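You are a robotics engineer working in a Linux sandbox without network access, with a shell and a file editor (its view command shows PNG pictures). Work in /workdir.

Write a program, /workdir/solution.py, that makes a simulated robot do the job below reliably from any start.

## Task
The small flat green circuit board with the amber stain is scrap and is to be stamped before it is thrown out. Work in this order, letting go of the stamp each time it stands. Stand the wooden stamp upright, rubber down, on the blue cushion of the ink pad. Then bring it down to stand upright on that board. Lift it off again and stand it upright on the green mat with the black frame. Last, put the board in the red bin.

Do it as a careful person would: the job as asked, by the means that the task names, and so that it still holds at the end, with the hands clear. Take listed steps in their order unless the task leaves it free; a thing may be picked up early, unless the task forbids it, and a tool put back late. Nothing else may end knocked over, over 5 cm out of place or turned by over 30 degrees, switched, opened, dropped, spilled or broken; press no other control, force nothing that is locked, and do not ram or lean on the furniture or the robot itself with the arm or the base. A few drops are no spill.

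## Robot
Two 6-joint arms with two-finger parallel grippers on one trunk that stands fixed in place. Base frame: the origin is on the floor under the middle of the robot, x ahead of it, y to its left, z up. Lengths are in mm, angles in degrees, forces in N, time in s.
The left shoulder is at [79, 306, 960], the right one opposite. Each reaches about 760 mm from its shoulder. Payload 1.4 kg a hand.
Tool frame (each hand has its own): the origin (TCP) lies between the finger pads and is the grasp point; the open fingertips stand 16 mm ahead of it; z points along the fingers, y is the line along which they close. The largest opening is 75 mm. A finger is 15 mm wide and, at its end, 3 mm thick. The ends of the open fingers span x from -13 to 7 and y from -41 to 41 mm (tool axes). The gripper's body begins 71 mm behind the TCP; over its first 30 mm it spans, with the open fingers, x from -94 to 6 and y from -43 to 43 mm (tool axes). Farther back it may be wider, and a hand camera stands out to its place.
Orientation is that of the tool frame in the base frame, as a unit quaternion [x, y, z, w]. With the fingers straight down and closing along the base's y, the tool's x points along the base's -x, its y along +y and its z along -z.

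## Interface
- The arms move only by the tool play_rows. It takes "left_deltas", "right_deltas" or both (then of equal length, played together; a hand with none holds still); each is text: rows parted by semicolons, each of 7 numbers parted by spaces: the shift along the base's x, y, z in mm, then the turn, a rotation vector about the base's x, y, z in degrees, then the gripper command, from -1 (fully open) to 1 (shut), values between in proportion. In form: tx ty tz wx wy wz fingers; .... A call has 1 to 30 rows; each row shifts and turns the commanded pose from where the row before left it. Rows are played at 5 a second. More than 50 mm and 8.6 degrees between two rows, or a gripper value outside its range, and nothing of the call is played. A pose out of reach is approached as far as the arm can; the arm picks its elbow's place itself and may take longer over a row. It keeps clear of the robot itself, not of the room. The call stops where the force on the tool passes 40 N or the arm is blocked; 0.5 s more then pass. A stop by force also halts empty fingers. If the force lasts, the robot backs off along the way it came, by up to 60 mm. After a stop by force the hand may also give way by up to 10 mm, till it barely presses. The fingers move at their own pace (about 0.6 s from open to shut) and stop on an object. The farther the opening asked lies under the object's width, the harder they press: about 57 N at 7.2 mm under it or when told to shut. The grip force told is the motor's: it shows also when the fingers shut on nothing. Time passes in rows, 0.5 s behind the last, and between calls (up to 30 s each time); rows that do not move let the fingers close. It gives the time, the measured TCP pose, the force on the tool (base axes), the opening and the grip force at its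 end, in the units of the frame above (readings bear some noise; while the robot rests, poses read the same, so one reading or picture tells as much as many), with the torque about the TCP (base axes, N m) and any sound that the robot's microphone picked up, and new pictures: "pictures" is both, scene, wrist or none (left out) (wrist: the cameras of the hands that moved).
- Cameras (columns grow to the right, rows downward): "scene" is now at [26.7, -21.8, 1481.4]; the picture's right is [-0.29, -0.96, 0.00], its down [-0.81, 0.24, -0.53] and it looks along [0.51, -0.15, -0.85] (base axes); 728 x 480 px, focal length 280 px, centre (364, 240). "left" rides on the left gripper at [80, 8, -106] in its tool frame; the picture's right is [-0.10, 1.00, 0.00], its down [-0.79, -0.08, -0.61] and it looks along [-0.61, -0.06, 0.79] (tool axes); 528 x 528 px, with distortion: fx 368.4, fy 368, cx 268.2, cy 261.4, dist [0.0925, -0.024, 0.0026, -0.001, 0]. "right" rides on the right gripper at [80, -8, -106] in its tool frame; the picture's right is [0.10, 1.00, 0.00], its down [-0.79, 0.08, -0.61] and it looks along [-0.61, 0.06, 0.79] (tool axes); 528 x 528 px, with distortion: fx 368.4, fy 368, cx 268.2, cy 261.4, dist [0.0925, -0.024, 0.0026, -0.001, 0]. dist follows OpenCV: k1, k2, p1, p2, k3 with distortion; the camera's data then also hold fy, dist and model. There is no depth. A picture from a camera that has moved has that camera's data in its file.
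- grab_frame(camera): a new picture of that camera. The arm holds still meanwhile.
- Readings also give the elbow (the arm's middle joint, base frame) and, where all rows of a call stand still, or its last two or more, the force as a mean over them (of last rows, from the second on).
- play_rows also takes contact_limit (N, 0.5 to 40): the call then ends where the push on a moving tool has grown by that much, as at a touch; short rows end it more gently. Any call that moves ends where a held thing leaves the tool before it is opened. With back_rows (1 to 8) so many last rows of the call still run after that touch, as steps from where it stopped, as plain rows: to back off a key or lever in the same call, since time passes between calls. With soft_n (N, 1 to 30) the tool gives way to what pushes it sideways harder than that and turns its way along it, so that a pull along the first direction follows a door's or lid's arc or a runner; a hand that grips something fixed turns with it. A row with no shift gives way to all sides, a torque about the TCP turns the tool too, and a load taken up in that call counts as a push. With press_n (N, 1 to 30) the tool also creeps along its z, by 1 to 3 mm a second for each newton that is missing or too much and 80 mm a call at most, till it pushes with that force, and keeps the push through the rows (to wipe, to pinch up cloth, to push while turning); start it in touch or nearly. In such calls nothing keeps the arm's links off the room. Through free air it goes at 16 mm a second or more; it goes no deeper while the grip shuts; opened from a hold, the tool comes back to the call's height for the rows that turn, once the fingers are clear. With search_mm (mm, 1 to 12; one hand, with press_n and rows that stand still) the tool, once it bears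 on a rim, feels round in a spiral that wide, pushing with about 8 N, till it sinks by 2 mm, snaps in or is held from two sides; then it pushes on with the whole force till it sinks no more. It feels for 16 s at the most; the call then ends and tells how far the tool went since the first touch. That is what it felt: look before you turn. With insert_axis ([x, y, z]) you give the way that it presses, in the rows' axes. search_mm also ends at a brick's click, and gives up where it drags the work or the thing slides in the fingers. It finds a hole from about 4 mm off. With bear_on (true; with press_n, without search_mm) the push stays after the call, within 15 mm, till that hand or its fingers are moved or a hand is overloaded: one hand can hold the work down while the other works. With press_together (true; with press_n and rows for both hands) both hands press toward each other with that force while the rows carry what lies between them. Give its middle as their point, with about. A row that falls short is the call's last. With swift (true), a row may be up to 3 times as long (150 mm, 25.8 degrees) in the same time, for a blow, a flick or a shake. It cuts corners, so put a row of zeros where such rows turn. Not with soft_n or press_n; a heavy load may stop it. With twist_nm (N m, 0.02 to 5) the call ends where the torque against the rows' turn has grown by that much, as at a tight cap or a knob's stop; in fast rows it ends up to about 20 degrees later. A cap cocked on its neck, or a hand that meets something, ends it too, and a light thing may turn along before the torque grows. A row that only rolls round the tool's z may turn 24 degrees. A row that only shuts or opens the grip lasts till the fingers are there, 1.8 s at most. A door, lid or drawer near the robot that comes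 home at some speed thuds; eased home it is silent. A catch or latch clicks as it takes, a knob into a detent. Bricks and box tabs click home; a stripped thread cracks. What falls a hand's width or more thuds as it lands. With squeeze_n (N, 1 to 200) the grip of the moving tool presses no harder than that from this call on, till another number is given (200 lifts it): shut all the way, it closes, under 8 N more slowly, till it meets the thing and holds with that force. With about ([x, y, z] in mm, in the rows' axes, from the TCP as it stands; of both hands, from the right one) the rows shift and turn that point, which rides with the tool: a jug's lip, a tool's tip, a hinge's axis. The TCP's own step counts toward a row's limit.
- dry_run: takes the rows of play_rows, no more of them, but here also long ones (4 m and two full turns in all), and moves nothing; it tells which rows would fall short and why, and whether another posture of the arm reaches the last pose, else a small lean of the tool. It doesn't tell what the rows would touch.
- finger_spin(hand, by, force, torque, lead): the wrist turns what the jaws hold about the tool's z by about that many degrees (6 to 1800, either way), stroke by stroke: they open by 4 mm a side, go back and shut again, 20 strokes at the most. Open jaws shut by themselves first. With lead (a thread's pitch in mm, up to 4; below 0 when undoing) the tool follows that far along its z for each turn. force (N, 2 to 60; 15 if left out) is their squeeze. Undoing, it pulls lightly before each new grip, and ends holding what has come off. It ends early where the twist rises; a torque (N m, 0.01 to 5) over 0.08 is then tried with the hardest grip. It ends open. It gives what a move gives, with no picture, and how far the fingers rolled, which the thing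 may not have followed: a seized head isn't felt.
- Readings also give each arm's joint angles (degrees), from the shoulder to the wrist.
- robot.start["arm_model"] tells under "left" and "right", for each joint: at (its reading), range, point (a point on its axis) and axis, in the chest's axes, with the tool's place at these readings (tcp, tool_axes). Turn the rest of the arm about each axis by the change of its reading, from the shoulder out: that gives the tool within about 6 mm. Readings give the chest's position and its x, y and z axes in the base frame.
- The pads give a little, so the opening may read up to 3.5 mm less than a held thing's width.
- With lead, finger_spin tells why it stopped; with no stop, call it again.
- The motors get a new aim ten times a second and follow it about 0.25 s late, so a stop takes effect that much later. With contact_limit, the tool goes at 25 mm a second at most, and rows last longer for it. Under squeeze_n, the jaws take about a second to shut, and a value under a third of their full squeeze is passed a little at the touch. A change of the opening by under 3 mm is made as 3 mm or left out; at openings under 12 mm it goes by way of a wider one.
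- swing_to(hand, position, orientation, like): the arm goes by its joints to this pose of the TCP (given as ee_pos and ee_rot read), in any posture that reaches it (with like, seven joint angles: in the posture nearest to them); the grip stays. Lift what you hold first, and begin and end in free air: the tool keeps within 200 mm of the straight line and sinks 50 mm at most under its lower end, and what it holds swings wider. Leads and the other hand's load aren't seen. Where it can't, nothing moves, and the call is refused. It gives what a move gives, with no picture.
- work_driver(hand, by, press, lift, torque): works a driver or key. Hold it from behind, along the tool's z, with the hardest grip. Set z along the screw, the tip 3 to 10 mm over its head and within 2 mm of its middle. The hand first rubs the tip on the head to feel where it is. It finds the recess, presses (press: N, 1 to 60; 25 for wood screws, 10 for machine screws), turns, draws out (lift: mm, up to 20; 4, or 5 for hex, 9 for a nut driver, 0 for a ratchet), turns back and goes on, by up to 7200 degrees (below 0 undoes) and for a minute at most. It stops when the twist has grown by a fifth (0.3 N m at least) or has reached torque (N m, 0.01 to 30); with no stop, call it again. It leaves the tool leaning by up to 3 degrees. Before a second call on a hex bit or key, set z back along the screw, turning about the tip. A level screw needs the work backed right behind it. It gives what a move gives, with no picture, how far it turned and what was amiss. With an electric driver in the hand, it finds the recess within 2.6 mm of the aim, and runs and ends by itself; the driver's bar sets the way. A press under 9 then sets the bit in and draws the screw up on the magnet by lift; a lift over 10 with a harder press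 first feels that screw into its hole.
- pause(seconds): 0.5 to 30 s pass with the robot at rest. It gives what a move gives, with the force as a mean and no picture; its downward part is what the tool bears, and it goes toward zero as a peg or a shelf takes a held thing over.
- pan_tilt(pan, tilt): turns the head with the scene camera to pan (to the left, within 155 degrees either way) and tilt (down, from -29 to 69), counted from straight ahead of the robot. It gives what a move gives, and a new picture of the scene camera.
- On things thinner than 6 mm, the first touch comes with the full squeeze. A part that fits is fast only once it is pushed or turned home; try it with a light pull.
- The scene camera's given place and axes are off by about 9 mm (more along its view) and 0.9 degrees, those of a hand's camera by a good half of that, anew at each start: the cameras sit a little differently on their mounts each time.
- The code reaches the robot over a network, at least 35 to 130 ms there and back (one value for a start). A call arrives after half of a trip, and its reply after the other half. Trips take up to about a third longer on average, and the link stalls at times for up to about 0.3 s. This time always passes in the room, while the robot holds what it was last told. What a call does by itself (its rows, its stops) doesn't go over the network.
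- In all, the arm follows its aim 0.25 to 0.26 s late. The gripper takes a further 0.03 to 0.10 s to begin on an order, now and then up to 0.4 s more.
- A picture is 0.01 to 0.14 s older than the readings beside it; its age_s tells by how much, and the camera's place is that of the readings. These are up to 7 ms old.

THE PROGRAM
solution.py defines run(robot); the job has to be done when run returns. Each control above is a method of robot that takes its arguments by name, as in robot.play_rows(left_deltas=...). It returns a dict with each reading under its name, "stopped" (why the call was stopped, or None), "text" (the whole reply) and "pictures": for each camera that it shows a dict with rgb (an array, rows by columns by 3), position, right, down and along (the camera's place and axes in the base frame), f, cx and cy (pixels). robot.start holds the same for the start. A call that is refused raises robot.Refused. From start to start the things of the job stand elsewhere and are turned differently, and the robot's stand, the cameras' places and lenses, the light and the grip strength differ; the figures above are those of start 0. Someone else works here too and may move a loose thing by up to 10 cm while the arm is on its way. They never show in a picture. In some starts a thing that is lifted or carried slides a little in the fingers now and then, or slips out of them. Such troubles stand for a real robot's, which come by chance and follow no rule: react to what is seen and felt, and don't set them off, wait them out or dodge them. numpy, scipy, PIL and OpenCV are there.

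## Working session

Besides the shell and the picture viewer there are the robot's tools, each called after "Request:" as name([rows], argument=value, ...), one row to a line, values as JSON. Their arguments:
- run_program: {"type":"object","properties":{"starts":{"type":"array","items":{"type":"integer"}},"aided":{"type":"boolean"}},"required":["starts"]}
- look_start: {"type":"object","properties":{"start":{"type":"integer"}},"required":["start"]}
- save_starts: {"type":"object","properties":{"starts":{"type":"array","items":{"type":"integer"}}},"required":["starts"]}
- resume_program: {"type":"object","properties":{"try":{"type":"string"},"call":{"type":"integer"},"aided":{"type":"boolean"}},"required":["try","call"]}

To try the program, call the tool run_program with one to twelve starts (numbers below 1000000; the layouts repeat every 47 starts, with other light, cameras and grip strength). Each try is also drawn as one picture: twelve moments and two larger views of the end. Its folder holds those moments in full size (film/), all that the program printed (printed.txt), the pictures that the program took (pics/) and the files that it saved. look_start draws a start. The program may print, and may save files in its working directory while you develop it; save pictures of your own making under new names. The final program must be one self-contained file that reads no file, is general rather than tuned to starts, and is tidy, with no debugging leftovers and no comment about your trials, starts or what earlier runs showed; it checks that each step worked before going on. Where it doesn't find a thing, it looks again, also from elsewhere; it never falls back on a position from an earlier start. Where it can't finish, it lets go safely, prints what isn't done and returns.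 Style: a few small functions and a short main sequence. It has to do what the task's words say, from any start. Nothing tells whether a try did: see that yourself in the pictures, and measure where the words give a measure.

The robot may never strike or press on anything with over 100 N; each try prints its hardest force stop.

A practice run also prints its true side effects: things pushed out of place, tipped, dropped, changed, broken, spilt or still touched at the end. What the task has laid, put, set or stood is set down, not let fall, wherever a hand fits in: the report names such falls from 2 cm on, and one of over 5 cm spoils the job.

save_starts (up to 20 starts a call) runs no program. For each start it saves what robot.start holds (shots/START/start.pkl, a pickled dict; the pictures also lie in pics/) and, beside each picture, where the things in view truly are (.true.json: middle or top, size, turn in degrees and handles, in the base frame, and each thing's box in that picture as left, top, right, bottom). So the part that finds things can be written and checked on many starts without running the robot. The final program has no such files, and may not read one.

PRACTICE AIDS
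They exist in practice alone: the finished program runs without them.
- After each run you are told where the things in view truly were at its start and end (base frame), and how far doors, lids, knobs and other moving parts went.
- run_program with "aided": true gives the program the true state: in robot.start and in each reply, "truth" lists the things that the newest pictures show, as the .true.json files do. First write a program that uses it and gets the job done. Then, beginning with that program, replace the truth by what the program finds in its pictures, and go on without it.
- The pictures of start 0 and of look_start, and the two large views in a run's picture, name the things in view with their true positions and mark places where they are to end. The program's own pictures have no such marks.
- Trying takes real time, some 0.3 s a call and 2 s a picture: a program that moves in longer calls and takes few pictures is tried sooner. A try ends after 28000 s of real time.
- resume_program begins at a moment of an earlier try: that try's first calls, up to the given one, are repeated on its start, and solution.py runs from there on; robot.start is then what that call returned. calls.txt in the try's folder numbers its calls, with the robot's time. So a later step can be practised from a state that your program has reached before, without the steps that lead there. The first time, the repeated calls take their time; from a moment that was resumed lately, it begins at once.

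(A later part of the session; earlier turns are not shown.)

```bash
cd /workdir && cat src/c_arm.py src/d_stamp.py
```

```text
# ---------------------------------------------------------------- moving

class Ground:
    """How high things stand on the bench, judged from where the head's camera sees it bare."""
    XS, YS = np.arange(2.5, 1000, 5), np.arange(-897.5, 900, 5)

    def __init__(self, view, things):
        edges = front_edge(view, np.arange(230, 520, 1.5), np.arange(-400.0, 400, 10))
        if len(edges) < 10:
            raise Trouble('the edge of the bench is not seen')
        self.edge, self.stamp = np.percentile(edges, 30), None
        heights = np.where(bare_bench(view), 0.0, 45.0)
        for name, height in (('cushion', 17), ('mat', 10), ('board', 5), ('stamp', 0)):
            if name in things:
                shape = [box((-58, 58), (-112, 112), (0, 16))] if name == 'cushion' else SHAPES[name]
                heights[view.draw(shape, things[name], 4) & (heights > 0)] = height
        heights = np.nan_to_num(sample(view, heights, self.XS[:, None], self.YS), nan=45)
        heights[self.XS < self.edge + 12] = 0
        self.heights = cv2.dilate(cv2.erode(heights, np.ones((3, 3))), np.ones((7, 7)))

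    def clearance(self, poses, points):
        """How far the lowest of the points stays above whatever is under it, for each pose."""
        x, y, z = np.moveaxis(apply(poses, points), -1, 0)
        top = self.heights[(x / 5).astype(int).clip(0, len(self.XS) - 1),
                           ((y + 900) / 5).astype(int).clip(0, len(self.YS) - 1)]
        top = BENCH + np.where(x < self.edge - 6, -60, top)
        if self.stamp is not None:
            near = np.hypot(x - self.stamp[0, 3], y - self.stamp[1, 3]) < 45
            top = np.where(near, self.stamp[2, 3] + 80, top)
        return (z - top).min(-1)


JOINT_RANGES = np.array([(-140, 140), (-88, 118), (22, 175), (-88, 88), (-88, 88), (-118, 118)])
WRIST_TO_TCP = shift(44, 0, 166.2)
FINGERS = np.vstack([box((-4, 6), (-41, 41), (16,)), box((-28, 7), (-47, 47), (-15,))])
GRIPPER = np.vstack([box((-94, -44, 8), (-52, 0, 52), (-60, -110, -170)), box((70, 98), (-20, 20), (-104, -128))])
HAND = np.vstack([FINGERS, GRIPPER])


class Arm:
    """One arm. Poses are true ones, as far as its camera has told; `read` and `command` are the motors' own."""

    def __init__(self, robot, name):
        self.robot, self.name, self.reply = robot, name, robot.start
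        self.side = 1 if name == 'left' else -1
        self.shoulder = shift(60, 300 * self.side, 960)
        self.command, self.bias = self.read(), np.zeros(6)
        self.eye, self.mount = Eye(2.5, 6), inv(self.read()) @ camera_pose(robot.start['pictures'][name])
        self.opening, self.calibrated, self.last_look = OPEN, False, self.joints(self.read())
        self.load, self.way_back = np.zeros((0, 3)), []

    def read(self):
        T = shift(*self.reply[self.name + '_ee_pos'])
        T[:3, :3] = Rotation.from_quat(self.reply[self.name + '_ee_rot']).as_matrix()
        return T

    def pose(self):
        return self.eye.true(self.read())

    def width(self):
        return self.reply[self.name + '_grip_width']

    def forward(self, joints):
        q = np.moveaxis(joints, -1, 0)
        return (self.shoulder @ turn(z=q[0]) @ shift(x=20) @ turn(y=q[1]) @ shift(z=264) @ turn(y=q[2])
                @ shift(-60, 0, 245) @ turn(y=q[3]) @ shift(z=74) @ turn(x=q[4]) @ turn(z=q[5]) @ WRIST_TO_TCP)

    def joints(self, poses):
        """Joint angles for the poses; beyond reach the elbow's angle runs on out of its range."""
        wrist = inv(self.shoulder) @ poses @ inv(WRIST_TO_TCP)
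        yaw = np.arctan2(wrist[..., 1, 3], wrist[..., 0, 3])
        M = turn(z=-np.degrees(yaw)) @ wrist
        pitch = (np.arctan2(M[..., 0, 2], M[..., 2, 2]) + np.pi / 4) % (2 * np.pi) - np.pi / 4
        r, z = M[..., 0, 3] - 20 - 74 * np.sin(pitch), M[..., 2, 3] - 74 * np.cos(pitch)
        upper, fore, offset = 264, np.hypot(60, 245), np.arctan2(60, 245)
        cosine = (r * r + z * z - upper ** 2 - fore ** 2) / (2 * upper * fore)
        bend = np.arccos(cosine.clip(-1, 1)) - (cosine - 1).clip(0)
        lean = np.arctan2(r, z) - np.arctan2(fore * np.sin(bend), upper + fore * np.cos(bend))
        return np.degrees(np.stack([yaw, lean, bend + offset, pitch - lean - bend - offset,
                                    np.arcsin(-M[..., 1, 2].clip(-1, 1)), np.arctan2(M[..., 1, 0], M[..., 1, 1])], -1))

    def body_room(self, poses):
        """How far the hand's camera and the gripper stay from the two shoulders, their beam and the head's post."""
        x, y, z = np.moveaxis(apply(poses, [(88, 0, -108), (-48, 0, -109)]), -1, 0)
        y = y * self.side
        return np.min([norm([x - 60, y - 300, (z - 970).clip(0)], axis=0) - (88, 120), np.hypot(x - 60, y + 300) - 150,
                       np.hypot((x - 150).clip(0), (z - 870).clip(0)) - (8, 72), np.hypot(x, y) - (45, 100)], (0, -1))

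    def ease(self, poses):
        """The least room that any joint has left at these poses; 1.5 mm from the robot's body count as a degree."""
        poses = self.eye.read(poses)
        q = self.joints(poses)
        room = np.minimum(q - JOINT_RANGES[:, 0], JOINT_RANGES[:, 1] - q)
        return np.minimum((room * (1, 1, 0.5, 1, 1, 1)).min(-1), self.body_room(poses) / 1.5)

    def rows(self, commands, openings):
        """The argument that takes the hand from its present command through these ones."""
        rows = [(*step(a, b), 1 - 2 * opening / OPEN) for a, b, opening in zip([self.command, *commands], commands, openings)]
        return {self.name + '_deltas': ';'.join(' '.join(f'{v:.3f}' for v in row) for row in rows)}

    def reaches(self, route):
        """Whether the robot itself finds the route in reach."""
        return 'short' not in self.robot.dry_run(**self.rows(route[8::8], repeat(self.opening)))['text']

    def play(self, commands, openings=None):
        """Plays commanded poses as rows, and one more that stands still."""
        openings = [self.opening] * len(commands) if openings is None else list(openings)
        commands, openings, self.opening = [*commands, commands[-1]], openings + openings[-1:], openings[-1]
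        for first in range(0, len(commands), 30):
            self.reply = self.robot.play_rows(**self.rows(commands[first:first + 30], openings[first:]))
            self.command = commands[first:first + 30][-1]
            if self.reply['stopped'] or 'out of reach' in self.reply['text']:
                self.command, self.bias = self.read(), np.zeros(6)
                raise Trouble(f"the {self.name} arm stopped: {self.reply['stopped'] or 'out of reach'}")

    def follow(self, route, pace):
        """Follows closely spaced commanded poses, starting and ending gently, by `pace` mm a row at the most."""
        turns = Rotation.from_matrix(route[1:, :3, :3] @ route[:-1, :3, :3].transpose(0, 2, 1)).magnitude()
        length = np.cumsum(np.maximum(norm(np.diff(route[:, :3, 3], axis=0), axis=1), 340 * turns))
        t = np.linspace(0, 1, int(1.5 * length[-1] / pace) + 2)[1:]
        self.play([*route[1 + np.searchsorted(length, length[-1] * (3 - 2 * t[:-1]) * t[:-1] ** 2)], route[-1]])

    def line(self, command):
        return nudged(self.command, np.outer(step(self.command, command), np.linspace(0, 1, 241)))

    def move(self, goal, pace=25):
        """Goes straight to a pose nearby."""
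        self.follow(self.line(nudged(self.eye.read(goal), self.bias)), pace)

    def settle(self, goal, pace=25):
        """Goes straight to a pose nearby, and makes up for the sag and friction of the joints."""
        for _ in range(4):
            self.move(goal, pace)
            miss = step(self.read(), self.eye.read(goal))
            if norm(miss[:3]) < 2 and norm(miss[3:]) < 1:
                return
            self.bias = (self.bias + 0.9 * miss).clip((-15, -15, -20, -4, -4, -4), (15, 15, 20, 4, 4, 4))

    def travel(self, goal, ground):
        """Goes to a pose by the lowest way that clears the ground: straight if it can, else joint by joint."""
        self.bias, line = np.zeros(6), self.line(self.eye.read(goal))
        t = np.linspace(0, 1, len(line))
        arch = np.minimum(1, 6 * np.minimum(t, 1 - t))
        a, b = self.joints(line[0]), self.joints(line[-1])
        routes = [shift(z=lift * arch) @ line for lift in (0, 15, 30, 50, 80)]
        routes += [self.forward(a + np.outer(t, b - a) - np.outer(arch, (0, lift, stretch, 0, 0, 0)))
                   for stretch, lift in product((0, 15), (0, 3, 6, 10, 15, 22))]

        def fault(route):
            ease, room = self.ease(self.eye.true(route)), ground.clearance(self.eye.true(route), np.vstack([HAND, self.load]))
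            strain = min(1, ease[0], ease[-1]) - 0.1 - ease.min()
            jump = abs(np.diff(self.joints(route), axis=0)).max() > 4
            lack = np.minimum(room[0] + 100 * t, room[-1] + 100 * (1 - t)).clip(max=24) - 3 - room
            return max(0, lack.max()) + 10 * max(0, strain) + 1000 * jump

        faults = np.array([fault(route) for route in routes])
        for i in np.argsort(faults, kind='stable'):
            if faults[i] < faults.min() + 20 and self.reaches(routes[i]):
                return self.follow(routes[i], 38)
        raise Trouble(f'the {self.name} arm finds no way')

    def touch_down(self, goal, push=8):
        """Lowers the hand to about `goal`, till it is held up `push` mm above its command. Gives the height there."""
        self.move(shift(z=10) @ goal, 10)
        free = self.read()[2, 3] - self.command[2, 3]
        for height in range(2, -40, -4):
            before = self.read()[2, 3]
            self.move(shift(z=height) @ goal, 6)
            if self.read()[2, 3] - self.command[2, 3] > free + push and before - self.read()[2, 3] < 2:
                return self.pose()[2, 3] - goal[2, 3]
        raise Trouble('nothing was felt under the hand')

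    def relax(self):
        """Stops pushing: the command comes back to where the hand is."""
        self.bias = np.zeros(6)
        self.follow(self.line(self.read()), 10)

    def grip(self, opening):
        self.play([self.command] * 6, np.interp(range(6), (-1, 3), (self.width(), opening)))
        if opening:
            self.load, self.way_back = np.zeros((0, 3)), []

    def let_go(self, ground):
        """Puts what the hand holds back where it was taken from, opens the hand and draws it away."""
        way = []
        with suppress(Trouble):
            if self.way_back:
                self.travel(shift(z=30) @ self.eye.true(self.way_back[0]), ground)
                self.follow(self.line(self.way_back[0]), 8)
                way = self.way_back[1:]
        self.grip(OPEN)
        if ground is not None and ground.clearance(self.pose(), HAND) < 60:
            for command in way or [shift(z=15) @ self.command @ shift(z=-60)]:
                self.follow(self.line(command), 15)

    def look(self, at_load=False):
        """A view from the hand's camera. The more the posture has changed, the less its known error is trusted."""
        picture = self.robot.grab_frame(camera=self.name)['pictures'][self.name]
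        change, self.last_look = norm(self.joints(self.read()) - self.last_look), self.joints(self.read())
        self.eye.cov = self.eye.cov + np.diag((0.3 + change / 40) * np.array([1, 1, 1, 4])) ** 2
        view = View(picture, self.eye, self.read(), self.mount)
        view.hidden |= view.draw(hand_shape(self.width()), self.pose(), 7 if self.calibrated else 16)
        if len(self.load) and not at_load:
            view.hidden |= view.draw([self.load], self.pose(), 10)
        return view

    def parked(self):
        return shift(190, 530 * self.side, 1080) @ aim(60 * self.side, 30)


def viewpoints(arm, ground, spot):
    """Poses from which the hand's camera looks down on a spot on the bench: the easiest first, each unlike the last."""
    azimuth, tilt, away = grid(range(-120, 121, 10), range(0, 61, 5), (125, 145, 170))
    poses = shift(*spot[:2], BENCH) @ aim(azimuth, tilt) @ shift(x=15, z=-away)
    straight = np.degrees(np.arctan2(*(spot[:2] - arm.shoulder[:2, 3])[::-1]))
    cost = (risk(arm.ease(poses) - 4, 3) + risk(ground.clearance(poses, HAND) - 25, 6)
            + tilt / 150 + abs(azimuth - straight) / 600 + abs(away - 145) / 400)
    while cost.min() < 1.2:
        best = cost.argmin()
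        yield poses[best]
        cost[abs(azimuth - azimuth[best]) < 25] = np.inf


def vantage(arm, ground, pose, points):
    """A pose near the given one and of the same bearing, from which the hand's camera has the points in plain view."""
    x, y, z = grid(range(-120, 121, 20), range(-120, 121, 20), (0, 25, 50))
    poses = shift(x, y, z) @ pose
    p = apply(inv(poses @ arm.mount), points)
    rays = p[..., :2] / p[..., 2:].clip(5)
    beyond = (abs(rays - (0, -0.15)) - (0.62, 0.47)).max(-1).clip(0).mean(-1)
    blinds = hand_shape(arm.width()) + [arm.load] * (len(arm.load) > 0)
    hidden = (outline_gaps(blinds, inv(arm.mount), rays.reshape(-1, 2)) < 0.05).reshape(len(poses), -1).mean(-1)
    return poses[(risk(arm.ease(poses) - 2, 3) + risk(ground.clearance(poses, np.vstack([HAND, arm.load])) - 22, 6)
                  + 6 * beyond + 2 * hidden + norm([x, y, z], axis=0) / 400).argmin()]


class Job:
    """The robot, and what it last saw of the bench."""

    def __init__(self, robot):
        self.robot, self.things, self.ground, self.head_offset = robot, {}, None, np.zeros(3)
        self.arms, self.tried = (Arm(robot, 'left'), Arm(robot, 'right')), []

    def staleness(self, tools):
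        """A cost for grips that are turned much like those with which the present step has already failed."""
        return 0.1 * sum((tools[..., :3, :3] * T[:3, :3]).sum((-1, -2)) > 2.8 for T in self.tried) ** 2

    def park(self, but=None):
        for arm in self.arms:
            if self.ground is None:
                arm.move(shift(*arm.pose()[:2, 3], max(1000, arm.pose()[2, 3])) @ aim(0, 5))
                arm.follow(arm.forward(np.linspace(arm.joints(arm.command), arm.joints(arm.parked()), 241)), 38)
            elif arm is not but and norm(step(arm.pose(), arm.parked())) > 40:
                arm.travel(arm.parked(), self.ground)

    def let_go(self):
        for arm in self.arms:
            with suppress(Trouble, self.robot.Refused):
                arm.let_go(self.ground)

    def head_view(self, pan=0, tilt=53):
        picture = self.robot.pan_tilt(pan=pan, tilt=tilt)['pictures']['scene']
        return View({**picture, 'position': picture['position'] + self.head_offset}, Eye(0.1, 0.1))

    def views(self):
        """Views of the bench: from the head, turned this way and that, and then from the hands, held high."""
        for pan, tilt in ((0, 53), (25, 50), (-25, 50), (0, 62), (0, 42)):
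            yield self.head_view(pan, tilt)
        for arm, y in product(self.arms, (450, 120)):
            self.park(but=arm)
            arm.travel(shift(self.ground.edge + 30, y * arm.side, BENCH + 140) @ aim(0, 20), self.ground)
            yield arm.look()

    def survey(self, *needed):
        """Moves the arms out of the way and finds the things, looking from elsewhere while one is missing."""
        self.park()
        self.things = {}
        for count, view in enumerate(self.views()):
            self.find_all(view)
            if count == 0:
                self.ground = Ground(view, self.things)
            self.ground.stamp = self.things.get('stamp')
            if all(name in self.things for name in needed):
                return self.park()
        raise Trouble('not seen: ' + ', '.join(name for name in needed if name not in self.things))

    def find_all(self, view):
        """Adds the things that are still missing. The stamp may hide a part of any, and the board one of the bin."""
        stamp, border = find(view, 'stamp'), view.hidden.copy()
        if stamp is not None:
            view.hidden |= view.draw([*SHAPES['stamp'], BLOCK], stamp, 2)
        for name in ('cushion', 'board', 'mat', 'bin'):
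            if name == 'bin':
                view.hidden |= binary_dilation(view.coloured('board'), iterations=2)
            if name not in self.things and (T := find(view, name)) is not None:
                self.things[name] = T
        view.hidden = border
        if stamp is not None and 'stamp' not in self.things:
            seen = track(view, 'stamp', shift(z=self.height_at(stamp) - BENCH) @ stamp, (30, 30, 2, 3, 3, 20))
            self.things['stamp'] = stamp if seen is None else seen

    def height_at(self, T):
        """The height of the surface under a pose."""
        for name, (length, width, height) in SURFACES.items():
            if name in self.things and (abs((inv(self.things[name]) @ T)[:2, 3]) < (length + 15, width + 15)).all():
                return BENCH + height
        return BENCH

    def sightings(self, arm, name):
        """Finds a thing with a hand's camera, from one side after another. Gives its pose and the view each time."""
        self.park(but=arm)
        seen = None
        for pose in viewpoints(arm, self.ground, self.things[name][:3, 3]):
            arm.travel(pose, self.ground)
            view = arm.look()
            if (T := find(view, name, self.things[name])) is not None:
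                self.things[name] = seen = T
                yield T, view
        if seen is None:
            raise Trouble(f'the {arm.name} hand does not see the {name}')

    def approach(self, arm, name, choose):
        """Brings the hand by sight to the first of the poses that choose(thing) gives in the thing's frame.

        The arm's error changes with its posture, so the thing is found anew with the hand turned as it will work:
        first from where it shows whole, then from the first pose. Gives the poses in the base frame.
        """
        for count in range(4):
            before = self.things[name]
            tools, corners = choose(before), apply(before, np.vstack(SHAPES[name]))
            points = (corners[:, None] + corners).reshape(-1, 3) / 2
            arm.travel(vantage(arm, self.ground, before @ tools[0], points), self.ground)
            far = find(arm.look(), name, before)
            if far is None:
                raise Trouble(f'the {name} is not where it was')
            self.things[name] = far
            if agree(far, before, 50, 15):
                arm.travel(far @ tools[0], self.ground)
                near = track(arm.look(), name, far, (6, 6, 4, 1, 1, 2))
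                if agree(near, far, 20):
                    return near @ tools
                if count and agree(far, before, 8):
                    return far @ tools
        raise Trouble(f'the {name} keeps moving')

    def calibrate(self, arm):
        """Learns where the hand's camera sits and how the hand truly leans, from a few looks at a flat thing.

        Gives that thing's name and the poses at which it was seen.
        """
        name = min(('cushion', 'board'), key=lambda n: distance(self.things[n], arm.shoulder) + 100 * (n != 'board')
                   if n in self.things else np.inf)
        views = []
        for pose in viewpoints(arm, self.ground, self.things[name][:3, 3]):
            arm.travel(pose, self.ground)
            views.append(arm.look())
            if len(views) >= 3 and (mount := camera_mount(views)) is not None:
                arm.mount, arm.calibrated = mount, True
                break
        for view in views:
            view.mount = arm.mount
        return name, [T for view in views if (T := find(view, name, self.things[name])) is not None]

    def align(self):
        """Corrects the place of the head's camera, so that it shows things where the left hand's camera does."""
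        self.survey('cushion', 'board')
        before, (name, seen) = self.things, self.calibrate(self.arms[0])
        self.survey(name)
        if not seen or not agree(self.things[name], before[name], 12):
            raise Trouble(f'the {name} is not where it was')
        self.head_offset[:2] += np.median(seen - before[name], 0)[:2, 3]
        print('  offset', self.head_offset)


# ---------------------------------------------------------------- the stamp

KNOB = shift(z=63)
RUBBER = box((-30, 30), (-15, 15), (0,))
BACK_OFF = shift(z=-80)
LIFT = shift(z=24)


def spare(name, places):
    """How far the rubber stays inside a thing's surface, for stamp poses in that thing's frame."""
    return (SURFACES[name][:2] - abs(apply(places, RUBBER)[..., :2])).min((-1, -2))


def places_on(name):
    """Upright poses of the stamp in a thing's frame, and the risk of missing its surface with each."""
    length, width, height = SURFACES[name]
    x, y, yaw = grid((-0.4, 0, 0.4), (-0.5, -0.25, 0, 0.25, 0.5), range(0, 360, 10))
    places = shift(x * length, y * width, height) @ turn(z=yaw)
    room = spare(name, places)
    return places[room > 7], (risk(room, 9) + np.hypot(x, y) / 4)[room > 7]


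def reach_risk(arm, ground, tools):
    """The risk of reaching the stamp with these tool poses: coming in along the fingers, and lifting it."""
    ease = np.min([arm.ease(T) for T in (tools, tools @ BACK_OFF, LIFT @ tools)], 0)
    room = np.min([ground.clearance(tools @ shift(z=back), GRIPPER) for back in (0, -40, -80)], 0)
    return risk(ease, 4) + risk(room, 8) + risk(apply(tools, FINGERS)[..., 2].min(-1) - BENCH, 3)


def plan_stamp(job, name):
    """The arm, and the grip on the knob, with which the stamp is best taken and stood on the target."""
    ground, stamp, target = job.ground, job.things['stamp'], job.things[name]
    ground.stamp = None
    spin, tilt, shallow = grid(range(0, 360, 15), (*range(0, 71, 5), 73), (0, 1))
    grips = KNOB @ aim(spin, tilt) @ shift(3 - 4 * shallow, 0, 2 - 7 * shallow)
    places, misses = places_on(name)
    misses = misses + abs(wrap(yaw_of(target @ places) - yaw_of(stamp))) / 2000
    best = (8.0, None, None)
    for arm in job.arms:
        taking = reach_risk(arm, ground, stamp @ grips) + job.staleness(stamp @ grips) + tilt / 400 + 0.15 * shallow
        for i in np.argsort(taking):
            if taking[i] < best[0]:
                cost = taking[i] + (reach_risk(arm, ground, target @ places @ grips[i]) + misses).min()
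                best = min(best, (cost, arm, grips[i]), key=lambda plan: plan[0])
    cost, arm, grip = best
    print('  plan', name, arm and arm.name, round(cost, 2), 'tilt', arm and round(180 - lean_of(grip)), arm and round((inv(grip) @ KNOB)[2, 3]))
    if arm is None:
        raise Trouble(f'no grip takes the stamp to the {name}')
    ground.stamp = stamp
    job.tried.append(stamp @ grip)
    return arm, grip


def stamp_in_hand(arm, held):
    """The stamp's pose in the tool frame, as the hand's camera shows it: it may have slid since it was gripped."""
    if not 15 < arm.width() < 40:
        arm.way_back = []
        raise Trouble('the stamp is not in the hand')
    seen = track(arm.look(at_load=True), 'stamp', arm.pose() @ held, (6, 6, 6, 7, 7, 9))
    held = held if seen is None else inv(arm.pose()) @ seen
    arm.load = apply(held, np.vstack([RUBBER, box((-30, 30), (-15, 15), (17,)), box((-9, 9), (-9, 9), (62,))]))
    return held


def take_stamp(job, arm, grip):
    """Closes in on the knob by sight, grips it and lifts the stamp. Gives its pose in the tool frame."""
    stamp = job.things['stamp']
    goal = stamp @ grip
    arm.travel(goal @ BACK_OFF, job.ground)
    for back, leeway in ((-40, 50), (0, 15), (0, 12), (0, 12)):
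        seen = track(arm.look(), 'stamp', stamp, (30, 30, 8, 4, 4, 8))
        if not agree(seen, stamp, leeway, 20):
            raise Trouble('the stamp is not where it was')
        goal, stamp = shift(*(seen @ KNOB - stamp @ KNOB)[:3, 3]) @ goal, seen
        if norm(step(arm.pose(), goal)[:3]) < 2.5:
            break
        (arm.move if back else arm.settle)(goal @ shift(z=back))
    # The head's camera and the arm disagree about all things much as they do about the stamp.
    disagreement = shift(*(stamp - job.things['stamp'])[:2, 3])
    job.things = {name: disagreement @ T for name, T in job.things.items()}
    held = inv(arm.pose()) @ stamp
    arm.grip(0)
    arm.way_back, job.ground.stamp = [arm.command, arm.command @ BACK_OFF], None
    arm.move(LIFT @ goal, 12)
    return stamp_in_hand(arm, held)


def set_stamp(job, arm, name, held):
    """Brings the stamp over the target, sets it down by feel, lets go and backs off."""
    places, misses = places_on(name)

    def tools(target):
        place = places[(reach_risk(arm, job.ground, target @ places @ inv(held)) + misses).argmin()]
        print('  place', place[:2, 3], round(yaw_of(place)), 'spare', spare(name, place).round(), 'ease', arm.ease(target @ place @ inv(held)).round(1))
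        return shift(z=(35, 20, 0)) @ place @ inv(held)

    if name == 'mat':  # so far out the arm sags, and its camera rides too low to measure anything flat
        _, over, down = shift(z=8) @ job.things[name] @ tools(job.things[name])
        arm.travel(shift(z=15) @ over @ shift(z=-15), job.ground)
    else:
        _, over, down = job.approach(arm, name, tools)
    arm.settle(over)
    place, held = down @ held, stamp_in_hand(arm, held)
    print('  goal', place[:3, 3], 'touched at', arm.touch_down(place @ inv(held)))
    arm.relax()
    arm.grip(OPEN)
    job.ground.stamp = arm.pose() @ held
    arm.move(arm.pose() @ BACK_OFF)


def check_stamp(job, name):
    """Makes sure with the head's camera that the stamp stands upright on the named thing."""
    job.survey('stamp', name)
    stamp = job.things['stamp']
    print('  stands', name, 'spare', spare(name, inv(job.things[name]) @ stamp).round(1))
    if lean_of(stamp) > 15 or spare(name, inv(job.things[name]) @ stamp) < 2:
        raise Trouble(f'the stamp does not stand upright on the {name}')


def stand_stamp(job, name):
    """Takes the stamp from wherever it is and stands it on the named thing."""
    job.survey('stamp', name)
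    arm, grip = plan_stamp(job, name)
    if not arm.calibrated:
        job.calibrate(arm)
    set_stamp(job, arm, name, take_stamp(job, arm, grip))
    check_stamp(job, name)
```

```bash
cd /workdir && cat src/e_board.py src/f_run.py src/z_debug.py
```

```text
# ---------------------------------------------------------------- the board

BOARD = box(range(-80, 81, 20), range(-50, 51, 25), (2.4,))
INSET = 16  # the grip lies this far inside both edges of a corner
FAR = 120  # from farther behind the bench's edge, the board is first slid only part of the way
PITCH = 20  # the hand points down by this much to pick the board up
TIPS = shift(-3, 0, -16)  # from a spot between the fingertips to the TCP
# The board is larger than the bin's floor. It goes in aslant, low corner first, into a corner at the bin's front (-1)
# or back (1): distance from the end wall and from the side wall, pitch and roll; on entering, and when seated.
SLANTS = {-1: ((24, 22, 20, 25), (3, 0, 16, 18.5)), 1: ((32, 22, 14.5, 31), (13, 0, 11.5, 24))}


def board_grips():
    """Ways to pinch a corner, as the corner's signs, the heading of the fingers and the hand's roll."""
    return [((sx, sy), np.degrees(np.arctan2(-sy * np.sin(a), -sx * np.cos(a))), roll)
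            for sx, sy, a, roll in product((-1, 1), (-1, 1), np.radians(range(-10, 101, 10)), (-90, 90))]


def grip_spot(grip):
    """The pinched spot in the board's frame, its x along the fingers."""
    (sx, sy), heading, _ = grip
    return shift(sx * (80 - INSET), sy * (50 - INSET), 3.2) @ turn(z=heading)


def scoop_poses(grip):
    """Tool poses in the board's frame: in front of the corner, with a finger under it, and with it raised and pinched."""
    spot, hand = grip_spot(grip), aim(0, 90 - PITCH) @ turn(z=grip[2])
    length = apply(inv(spot), BOARD)[:, 0].max()
    return spot @ shift([-45, 11, 11], 0, [18, 16, length * np.sin(np.radians(PITCH)) + 8]) @ hand


def held_board(grip):
    """The pinched board's pose in the tool frame."""
    return inv(grip_spot(grip) @ aim(0, 90) @ turn(z=grip[2]))


def bin_poses(corner, end):
    """Poses of a board held by this corner, in the bin's frame: over the bin, entered, and seated."""
    flip = -end * corner[0]
    side = -flip * corner[1]
    poses = [shift(end * (75.5 - dx), side * (47 - dy), 3) @ turn(y=end * pitch) @ turn(x=-side * roll)
             @ turn(z=90 - 90 * flip) @ shift(80 * corner[0], 50 * corner[1], -2.4)
             for dx, dy, pitch, roll in SLANTS[end]]
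    return np.array([shift(z=60) @ poses[0], *poses])


def bin_risk(job, arm, frame, corner, held):
    """The risk of putting the board in, toward either end of the bin."""
    tools = frame @ np.array([bin_poses(corner, end) for end in SLANTS]) @ inv(held)
    return risk(arm.ease(tools).min(1), 5) + risk(job.ground.clearance(tools, GRIPPER).min(1) + 25, 8)


def scoop_risk(job, arm, boards, grip):
    """The risk of picking the board up with this grip, for each of the board's poses."""
    tools = boards[:, None] @ scoop_poses(grip)
    points = apply(tools[:, 1], HAND)
    gap = job.ground.edge - np.where(points[..., 2] < BENCH + 5, points[..., 0], 0).max(-1)
    room = job.ground.clearance(tools, GRIPPER).min(1)
    return risk(arm.ease(tools).min(1), 5) + risk(gap - 3, 4) + risk(room, 8) + job.staleness(tools[:, 1])


def plan_board(job, arm, board, slack):
    """The grip for picking the board up where it lies, or else (None, where to slide it to gain more than `slack`)."""
    edge = job.ground.edge
    x, dy, dyaw = grid(range(26, 48, 4), range(-150, 151, 30), range(-60, 61, 10))
    goals = shift(edge + x, board[1, 3] + dy, BENCH) @ turn(z=yaw_of(board) + dyaw)
    sweep = np.array([nudged(board, np.outer(step(board, goal), (0.3, 0.6, 1))) for goal in goals])
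    bumps = np.mean([job.ground.clearance(sweep, [point]) < -9 for point in BOARD], (0, 2))
    slide = (risk(x - 20.0, 4) + abs(dy) / 600 + abs(dyaw) / 200 + 3 * bumps ** 0.5 + 10 * bumps
             + risk(0.5 * distance(goals, board) + 3 - abs(dyaw), 4))
    boards, grips = np.array([board, *goals]), board_grips()
    costs = np.array([scoop_risk(job, arm, boards, grip)
                      + bin_risk(job, arm, job.things['bin'], grip[0], held_board(grip)).min()
                      for grip in grips])
    best = (costs[:, 1:].min(0) + slide).argmin()
    print('  board plan: here', costs[:, 0].min().round(2), 'there', costs[:, 1 + best].min().round(2), slide[best].round(2),
          'inside', round(board[0, 3] - edge), 'goal', x[best], dy[best], dyaw[best])
    if costs[:, 0].min() < min(costs[:, 1 + best].min() + slide[best] + slack, 1.5):
        return grips[costs[:, 0].argmin()], None
    if costs[:, 1 + best].min() > 2:
        raise Trouble('no grip takes the board to the bin')
    return None, goals[best]


def plan_slide(job, board, goal):
    """The arm, and its hand's pose in the board's frame, for sliding the board with both fingertips."""
    x, y, azimuth, tilt = grid((-25, 0, 25), (-15, 0, 15), range(-90, 91, 10), range(10, 36, 5))
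    hands = shift(x, y, 4) @ aim(azimuth - yaw_of(board), tilt) @ TIPS
    tools = nudged(board, np.outer(step(board, goal), np.linspace(0, 1, 5)))[:, None] @ hands
    on_board = ((80, 50) - abs(apply(hands, FINGERS[:4])[..., :2])).min((1, 2))
    on_bench = apply(tools, FINGERS[:4])[..., 0].min((0, 2)) - job.ground.edge
    cost = (risk(on_board, 4) + risk(on_bench - 5, 6) + risk(job.ground.clearance(tools, GRIPPER).min(0), 8)
            + tilt / 150 + np.hypot(x, y) / 80)
    costs = np.array([cost + risk(arm.ease(np.array([*tools, shift(z=45) @ tools[0]])).min(0), 5)
                      + 0.2 * (arm.name == 'left') for arm in job.arms])
    side, best = np.unravel_index(costs.argmin(), costs.shape)
    print('  slide plan', side, costs.min().round(2), x[best], y[best], azimuth[best], tilt[best])
    return job.arms[side], hands[best]


def slide_board(job, board, goal):
    """Presses both fingertips on the board and draws it to the goal. Gives the board's pose after that."""
    arm, hand = plan_slide(job, board, goal)
    job.park(but=arm)
    arm.travel(shift(z=45) @ board @ hand, job.ground)
    arm.settle(shift(z=30) @ board @ hand)
    seen = find(arm.look(), 'board', board)
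    if not agree(seen, board, 35):
        raise Trouble('the board is not where it was')
    if distance(seen, board) > 12:
        arm.settle(shift(z=25) @ seen @ hand)
    arm.touch_down(seen @ hand, 9)
    start = arm.pose()
    goal = shift(max(0, (seen - board)[0, 3]), (seen - board)[1, 3]) @ goal @ inv(seen) @ start
    for _ in range(6):
        miss = step(arm.pose(), goal) * (1, 1, 0, 0, 0, 1)
        if norm(miss[:2]) > 6 or abs(miss[0]) > 3:
            arm.follow(arm.line(nudged(arm.command, miss)), 14)
    print('  slid', step(start, arm.pose()), 'asked', step(start, goal))
    arm.relax()
    moved = arm.pose() @ inv(start) @ board
    arm.move(shift(z=45) @ arm.pose())
    return shift(*moved[:2, 3], BENCH) @ turn(z=yaw_of(moved))


def measure_edge(job, arm):
    """Finds the board with the hand's camera and, once it lies near, the bench's edge in the same view."""
    for board, view in islice(job.sightings(arm, 'board'), 3):
        edges = front_edge(view, job.ground.edge + np.arange(-55, 75, 0.7), board[1, 3] + np.arange(-170, 170, 2))
        print('  edge', len(edges), np.median(edges) if len(edges) else None)
        if len(edges) >= 8:
            job.ground.edge = np.median(edges)
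        if len(edges) >= 8 or board[0, 3] > job.ground.edge + FAR:
            return


def bring_to_edge(job, arm):
    """Slides the board till a corner juts out over the bench's edge. Gives the grip for that corner."""
    for slack in (0.3, 0.3, 0.4, 0.6, 0.9, 1.5):
        measure_edge(job, arm)
        board = job.things['board']
        grip, goal = plan_board(job, arm, board, slack)
        if grip is not None:
            return grip
        caution = 30 * (board[0, 3] > job.ground.edge + FAR)
        job.things['board'] = slide_board(job, board, shift(x=caution) @ goal)
    raise Trouble('the board does not come to the edge')


def board_in_hand(view, arm, held, gap):
    """The board's pose in the tool frame as the head's camera shows it: it may have slid between the pads.

    `gap` is the shift from where the head's camera shows things nearby to where the arm finds them.
    """
    seen = track(view, 'board', inv(gap) @ arm.pose() @ held, (25, 25, 5, 3, 3, 20))
    if seen is None or arm.width() > 8:
        raise Trouble('the board is not in the hand')
    slid = step(np.eye(4), inv(arm.pose()) @ gap @ seen @ inv(held))
    print('  in hand', slid, 'gap', gap[:2, 3])
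    beyond_noise = max(0, 1 - 4 / norm(slid[[0, 2]]))
    held = shift(*slid[:3] * (1, 0, 1) * beyond_noise) @ turn(y=slid[4]) @ held
    arm.load = apply(held, BOARD)
    return held


def scoop_board(job, arm, grip):
    """Brings a finger under the jutting corner, raises the corner to the slant of the hand and pinches it."""
    before, tools = job.things['board'], scoop_poses(grip)
    job.tried.append(before @ tools[1])
    _, front, under, raised = job.approach(arm, 'board', lambda _: np.array([shift(z=45) @ tools[0], *tools]))
    board = front @ inv(tools[0])
    job.ground.edge += board[0, 3] - before[0, 3]
    arm.settle(front)
    seen = track(job.head_view(), 'board', board, (25, 25, 0.5, 0.2, 0.2, 8))
    if not agree(board, before, 50, 15) or not agree(seen, board, 45, 15):
        raise Trouble('the board is not where it was')
    way = [arm.command]
    arm.settle(under, 12)
    way.append(arm.command)
    rise = arm.line(nudged(arm.eye.read(raised), arm.bias))[20::20]
    arm.play(rise, np.linspace(OPEN, 0, len(rise)))
    arm.grip(0)
    arm.way_back = [arm.command, *way[::-1]]
    arm.move(shift(z=45) @ raised, 15)
    return board_in_hand(job.head_view(), arm, held_board(grip), shift(*(board - seen)[:2, 3]))


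def seat_board(job, arm, corner, held):
    """Brings the board over the bin by sight, lowers it by feel, slides it home, lets go and backs out."""
    def tools(frame):
        return bin_poses(corner, list(SLANTS)[bin_risk(job, arm, frame, corner, held).argmin()]) @ inv(held)

    over, entered, seated = job.approach(arm, 'bin', tools)
    arm.settle(shift(z=-20) @ over)
    height = arm.touch_down(entered, 5)
    arm.move(shift(z=height + 7) @ seated, 8)
    print('  heights', height, arm.touch_down(shift(z=height - 8) @ seated, 5) + height - 8)
    arm.relax()
    arm.grip(16)
    arm.move(arm.pose() @ shift(z=-60), 10)


def board_in_bin(job):
    """Whether the head's camera shows the board's green amid the red of the bin."""
    job.park()
    view = job.head_view()
    around = 'bin' in job.things and view.draw(SHAPES['bin'], job.things['bin'], 25)
    red, green = view.coloured('bin') & around, view.coloured('board') & around
    if red.sum() < 40:
        return False
    inside = cv2.fillConvexPoly(np.zeros(red.shape, np.uint8), cv2.convexHull(cv2.findNonZero(red.view(np.uint8))), 1) > 0
    print('  green', (green & inside).sum(), inside.sum(), green.sum())
    return (green & inside).sum() > max(0.15 * inside.sum(), 0.4 * green.sum())


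def bin_board(job):
    """Gets the board off the bench by way of the bench's edge, and puts it in the bin."""
    arm = job.arms[1]
    if board_in_bin(job):
        return
    job.survey('board', 'bin')
    if not arm.calibrated:
        job.calibrate(arm)
    next(job.sightings(arm, 'bin'))
    grip = bring_to_edge(job, arm)
    held = scoop_board(job, arm, grip)
    seat_board(job, arm, grip[0], held)
    if not board_in_bin(job):
        raise Trouble('the board is not in the bin')


# ---------------------------------------------------------------- the job

def attempt(job, action, *args):
    """Tries a step a few times, with empty hands and a new look each time. Tells whether it was done."""
    job.tried = []
    for _ in range(5):
        try:
            action(job, *args)
            return True
        except (Trouble, job.robot.Refused) as trouble:
            print(f'Setback: {trouble}.')
            job.let_go()
    return False


def run(robot):
    job = Job(robot)
    steps = [(f'stand the stamp on the {name}', stand_stamp, name) for name in ('cushion', 'board', 'mat')]
    steps.append(('put the board in the bin', bin_board))
    attempt(job, Job.align)
    while steps and attempt(job, *steps[0][1:]):
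        steps.pop(0)
    attempt(job, Job.park)
    print('Not done: ' + '; '.join(step[0] for step in steps) + '.' if steps else 'Done.')


# ======================================================================== DEBUG TAIL
import sys, pickle, traceback, time, os
np.set_printoptions(precision=1, suppress=True, linewidth=220)
NM = {'mat': 'cleaning jig', 'board': 'freshly soldered board', 'cushion': 'ink pad', 'bin': 'red reject bin', 'stamp': 'rubber stamp'}
DBG = {'truth': {}, 'n': 0, 'views': [], 'log': []}
_vi = View.__init__
def _vinit(s, picture, *a):
    _vi(s, picture, *a); s.pic = picture
View.__init__ = _vinit
_LOGF = open('log.txt', 'w', buffering=1)
_print = print
def print(*a):
    _print(*a, file=_LOGF)
    if not str(a[0]).startswith('  '): _print(*a)
def _tr(name):
    t = DBG['truth'].get(NM[name] + ('_top' if name == 'cushion' else ''))
    return t
class _Spy:
    def __init__(s, r):
        s.r, s.start, s.Refused = r, r.start, r.Refused
    def __getattr__(s, k):
        def call(**kw):
            r = getattr(s.r, k)(**kw); DBG['n'] += 1; DBG['t'] = r.get('t', DBG.get('t'))
            for t in r.get('truth') or []: DBG['truth'][t['name'] + ('_top' if 'top' in t else '')] = t
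            ex = [x for x in r['text'].split('\n') if not x.startswith(('left_', 'right_', 'chest', 'head', 't:', 'truth', 'left joints', 'right joints', 'stopped in'))]
            if k != 'grab_frame' and (ex or r['stopped']) and ex != ['every row is in reach']: print('  #', DBG['n'], k, r['stopped'], ' | '.join(ex)[:260])
            if k == 'play_rows':
                n = next(iter(kw))[:-7]; T = shift(*r[n + '_ee_pos']); T[:3, :3] = Rotation.from_quat(r[n + '_ee_rot']).as_matrix()
                print('   >', DBG['n'], sys._getframe(2).f_code.co_name, sys._getframe(3).f_code.co_name, sys._getframe(4).f_code.co_name, T[:3, 3], 'lag', step(sys._getframe(1).f_locals['commands'][-1], T), 'F', np.array(r[n + '_force']), 'w', r[n + '_grip_width'])
                f = sys._getframe(1); names = []
                while f: names.append(f.f_code.co_name); f = f.f_back
                if ('seat_board' in names and 'approach' not in names or 'scoop_board' in names) and _tr('board'): print('   *', [(_tr(k)['centre'], _tr(k)['yaw'], _tr(k)['tilt'], _tr(k)['foot_top_z']) for k in ('board', 'bin') if _tr(k)])
            return r
        return call
def _wrap(fn, kind):
    def f(view, name, *a, **k):
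        view.last = None; e0 = (view.eye.error.copy(), view.eye.cov.copy())
        T = fn(view, name, *a, **k); t = _tr(name)
        DBG['views'].append((DBG['n'], kind, name, view.rgb.clip(0, 1.27).__mul__(200).astype(np.uint8), view.hidden.copy(), view.coloured(name), None if T is None else view.draw(SHAPES[name], T)))
        DBG['log'].append(dict(n=DBG['n'], kind=kind, name=name, args=a, pic=view.pic, carrier=view.carrier, mount=view.mount, close=view.close, hidden=view.hidden.copy(), eye=e0, T=T, truth={k: _tr(k) for k in NM}))
        if view.close or T is None or kind == 'track' or name == 'stamp':
            s = '' if T is None else f"{T[:3, 3]} yaw {yaw_of(T):.0f} lean {lean_of(T):.1f}"
            if T is not None and t:
                c = apply(T, [[3.5 * (name == 'bin'), 0, 39 * (name == 'stamp')]])[0]
                s += f" err {c[:2] - t.get('top', t.get('centre'))[:2]} {wrap(yaw_of(T) - t['yaw'], 360 if name == 'bin' else 180):.0f} true z {t.get('foot_top_z', [0])[0]} tilt {t.get('tilt')}"
            print(f"  {DBG['n']} {kind} {name} {'hand' if view.close else 'head'} ov {view.last or 0:.2f} {s}", view.eye.error if view.close and name != 'stamp' else '')
        return T
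    return f
find, track = _wrap(find, 'find'), _wrap(track, 'track')
def _pose(k):
    t = _tr(k); return shift(*t.get('top', t.get('centre'))[:2], BENCH) @ turn(z=t['yaw'])
_cs = check_stamp
def check_stamp(job, name):
    try: _cs(job, name)
    finally:
        if _tr(name) and _tr('stamp'): print('  TRUE', name, 'spare', spare(name, inv(_pose(name)) @ _pose('stamp')).round(), 'tilt', _tr('stamp')['tilt'])
_cm = camera_mount
def camera_mount(views):
    views[0].last = None; m = _cm(views); print('  mount', views[0].last); return m
_run = run
def run(robot):
    try: _run(_Spy(robot))
    except Trouble as e: print('TROUBLE', e)
    except Exception: print(traceback.format_exc()[-500:])
    os.makedirs('dbg', exist_ok=True)
    for k, (n, kind, name, rgb, hid, col, model) in enumerate(DBG['views']):
        im = rgb[..., ::-1].copy()
        for m, c in ((hid, (0, 255, 255)), (col, (255, 0, 255)), (model, (255, 0, 0))):
            if m is not None: cv2.drawContours(im, cv2.findContours(m.astype(np.uint8), cv2.RETR_LIST, 1)[0], -1, c, 1)
        cv2.imwrite(f'dbg/{n:03d}_{name}{k}{"_scene" * (im.shape[0] != 528)}.jpg', im)
    pickle.dump(DBG['log'], open('views.pkl', 'wb'))
    print('end t', DBG['t'], 'calls', DBG['n'], 'cpu', round(time.process_time()))
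```

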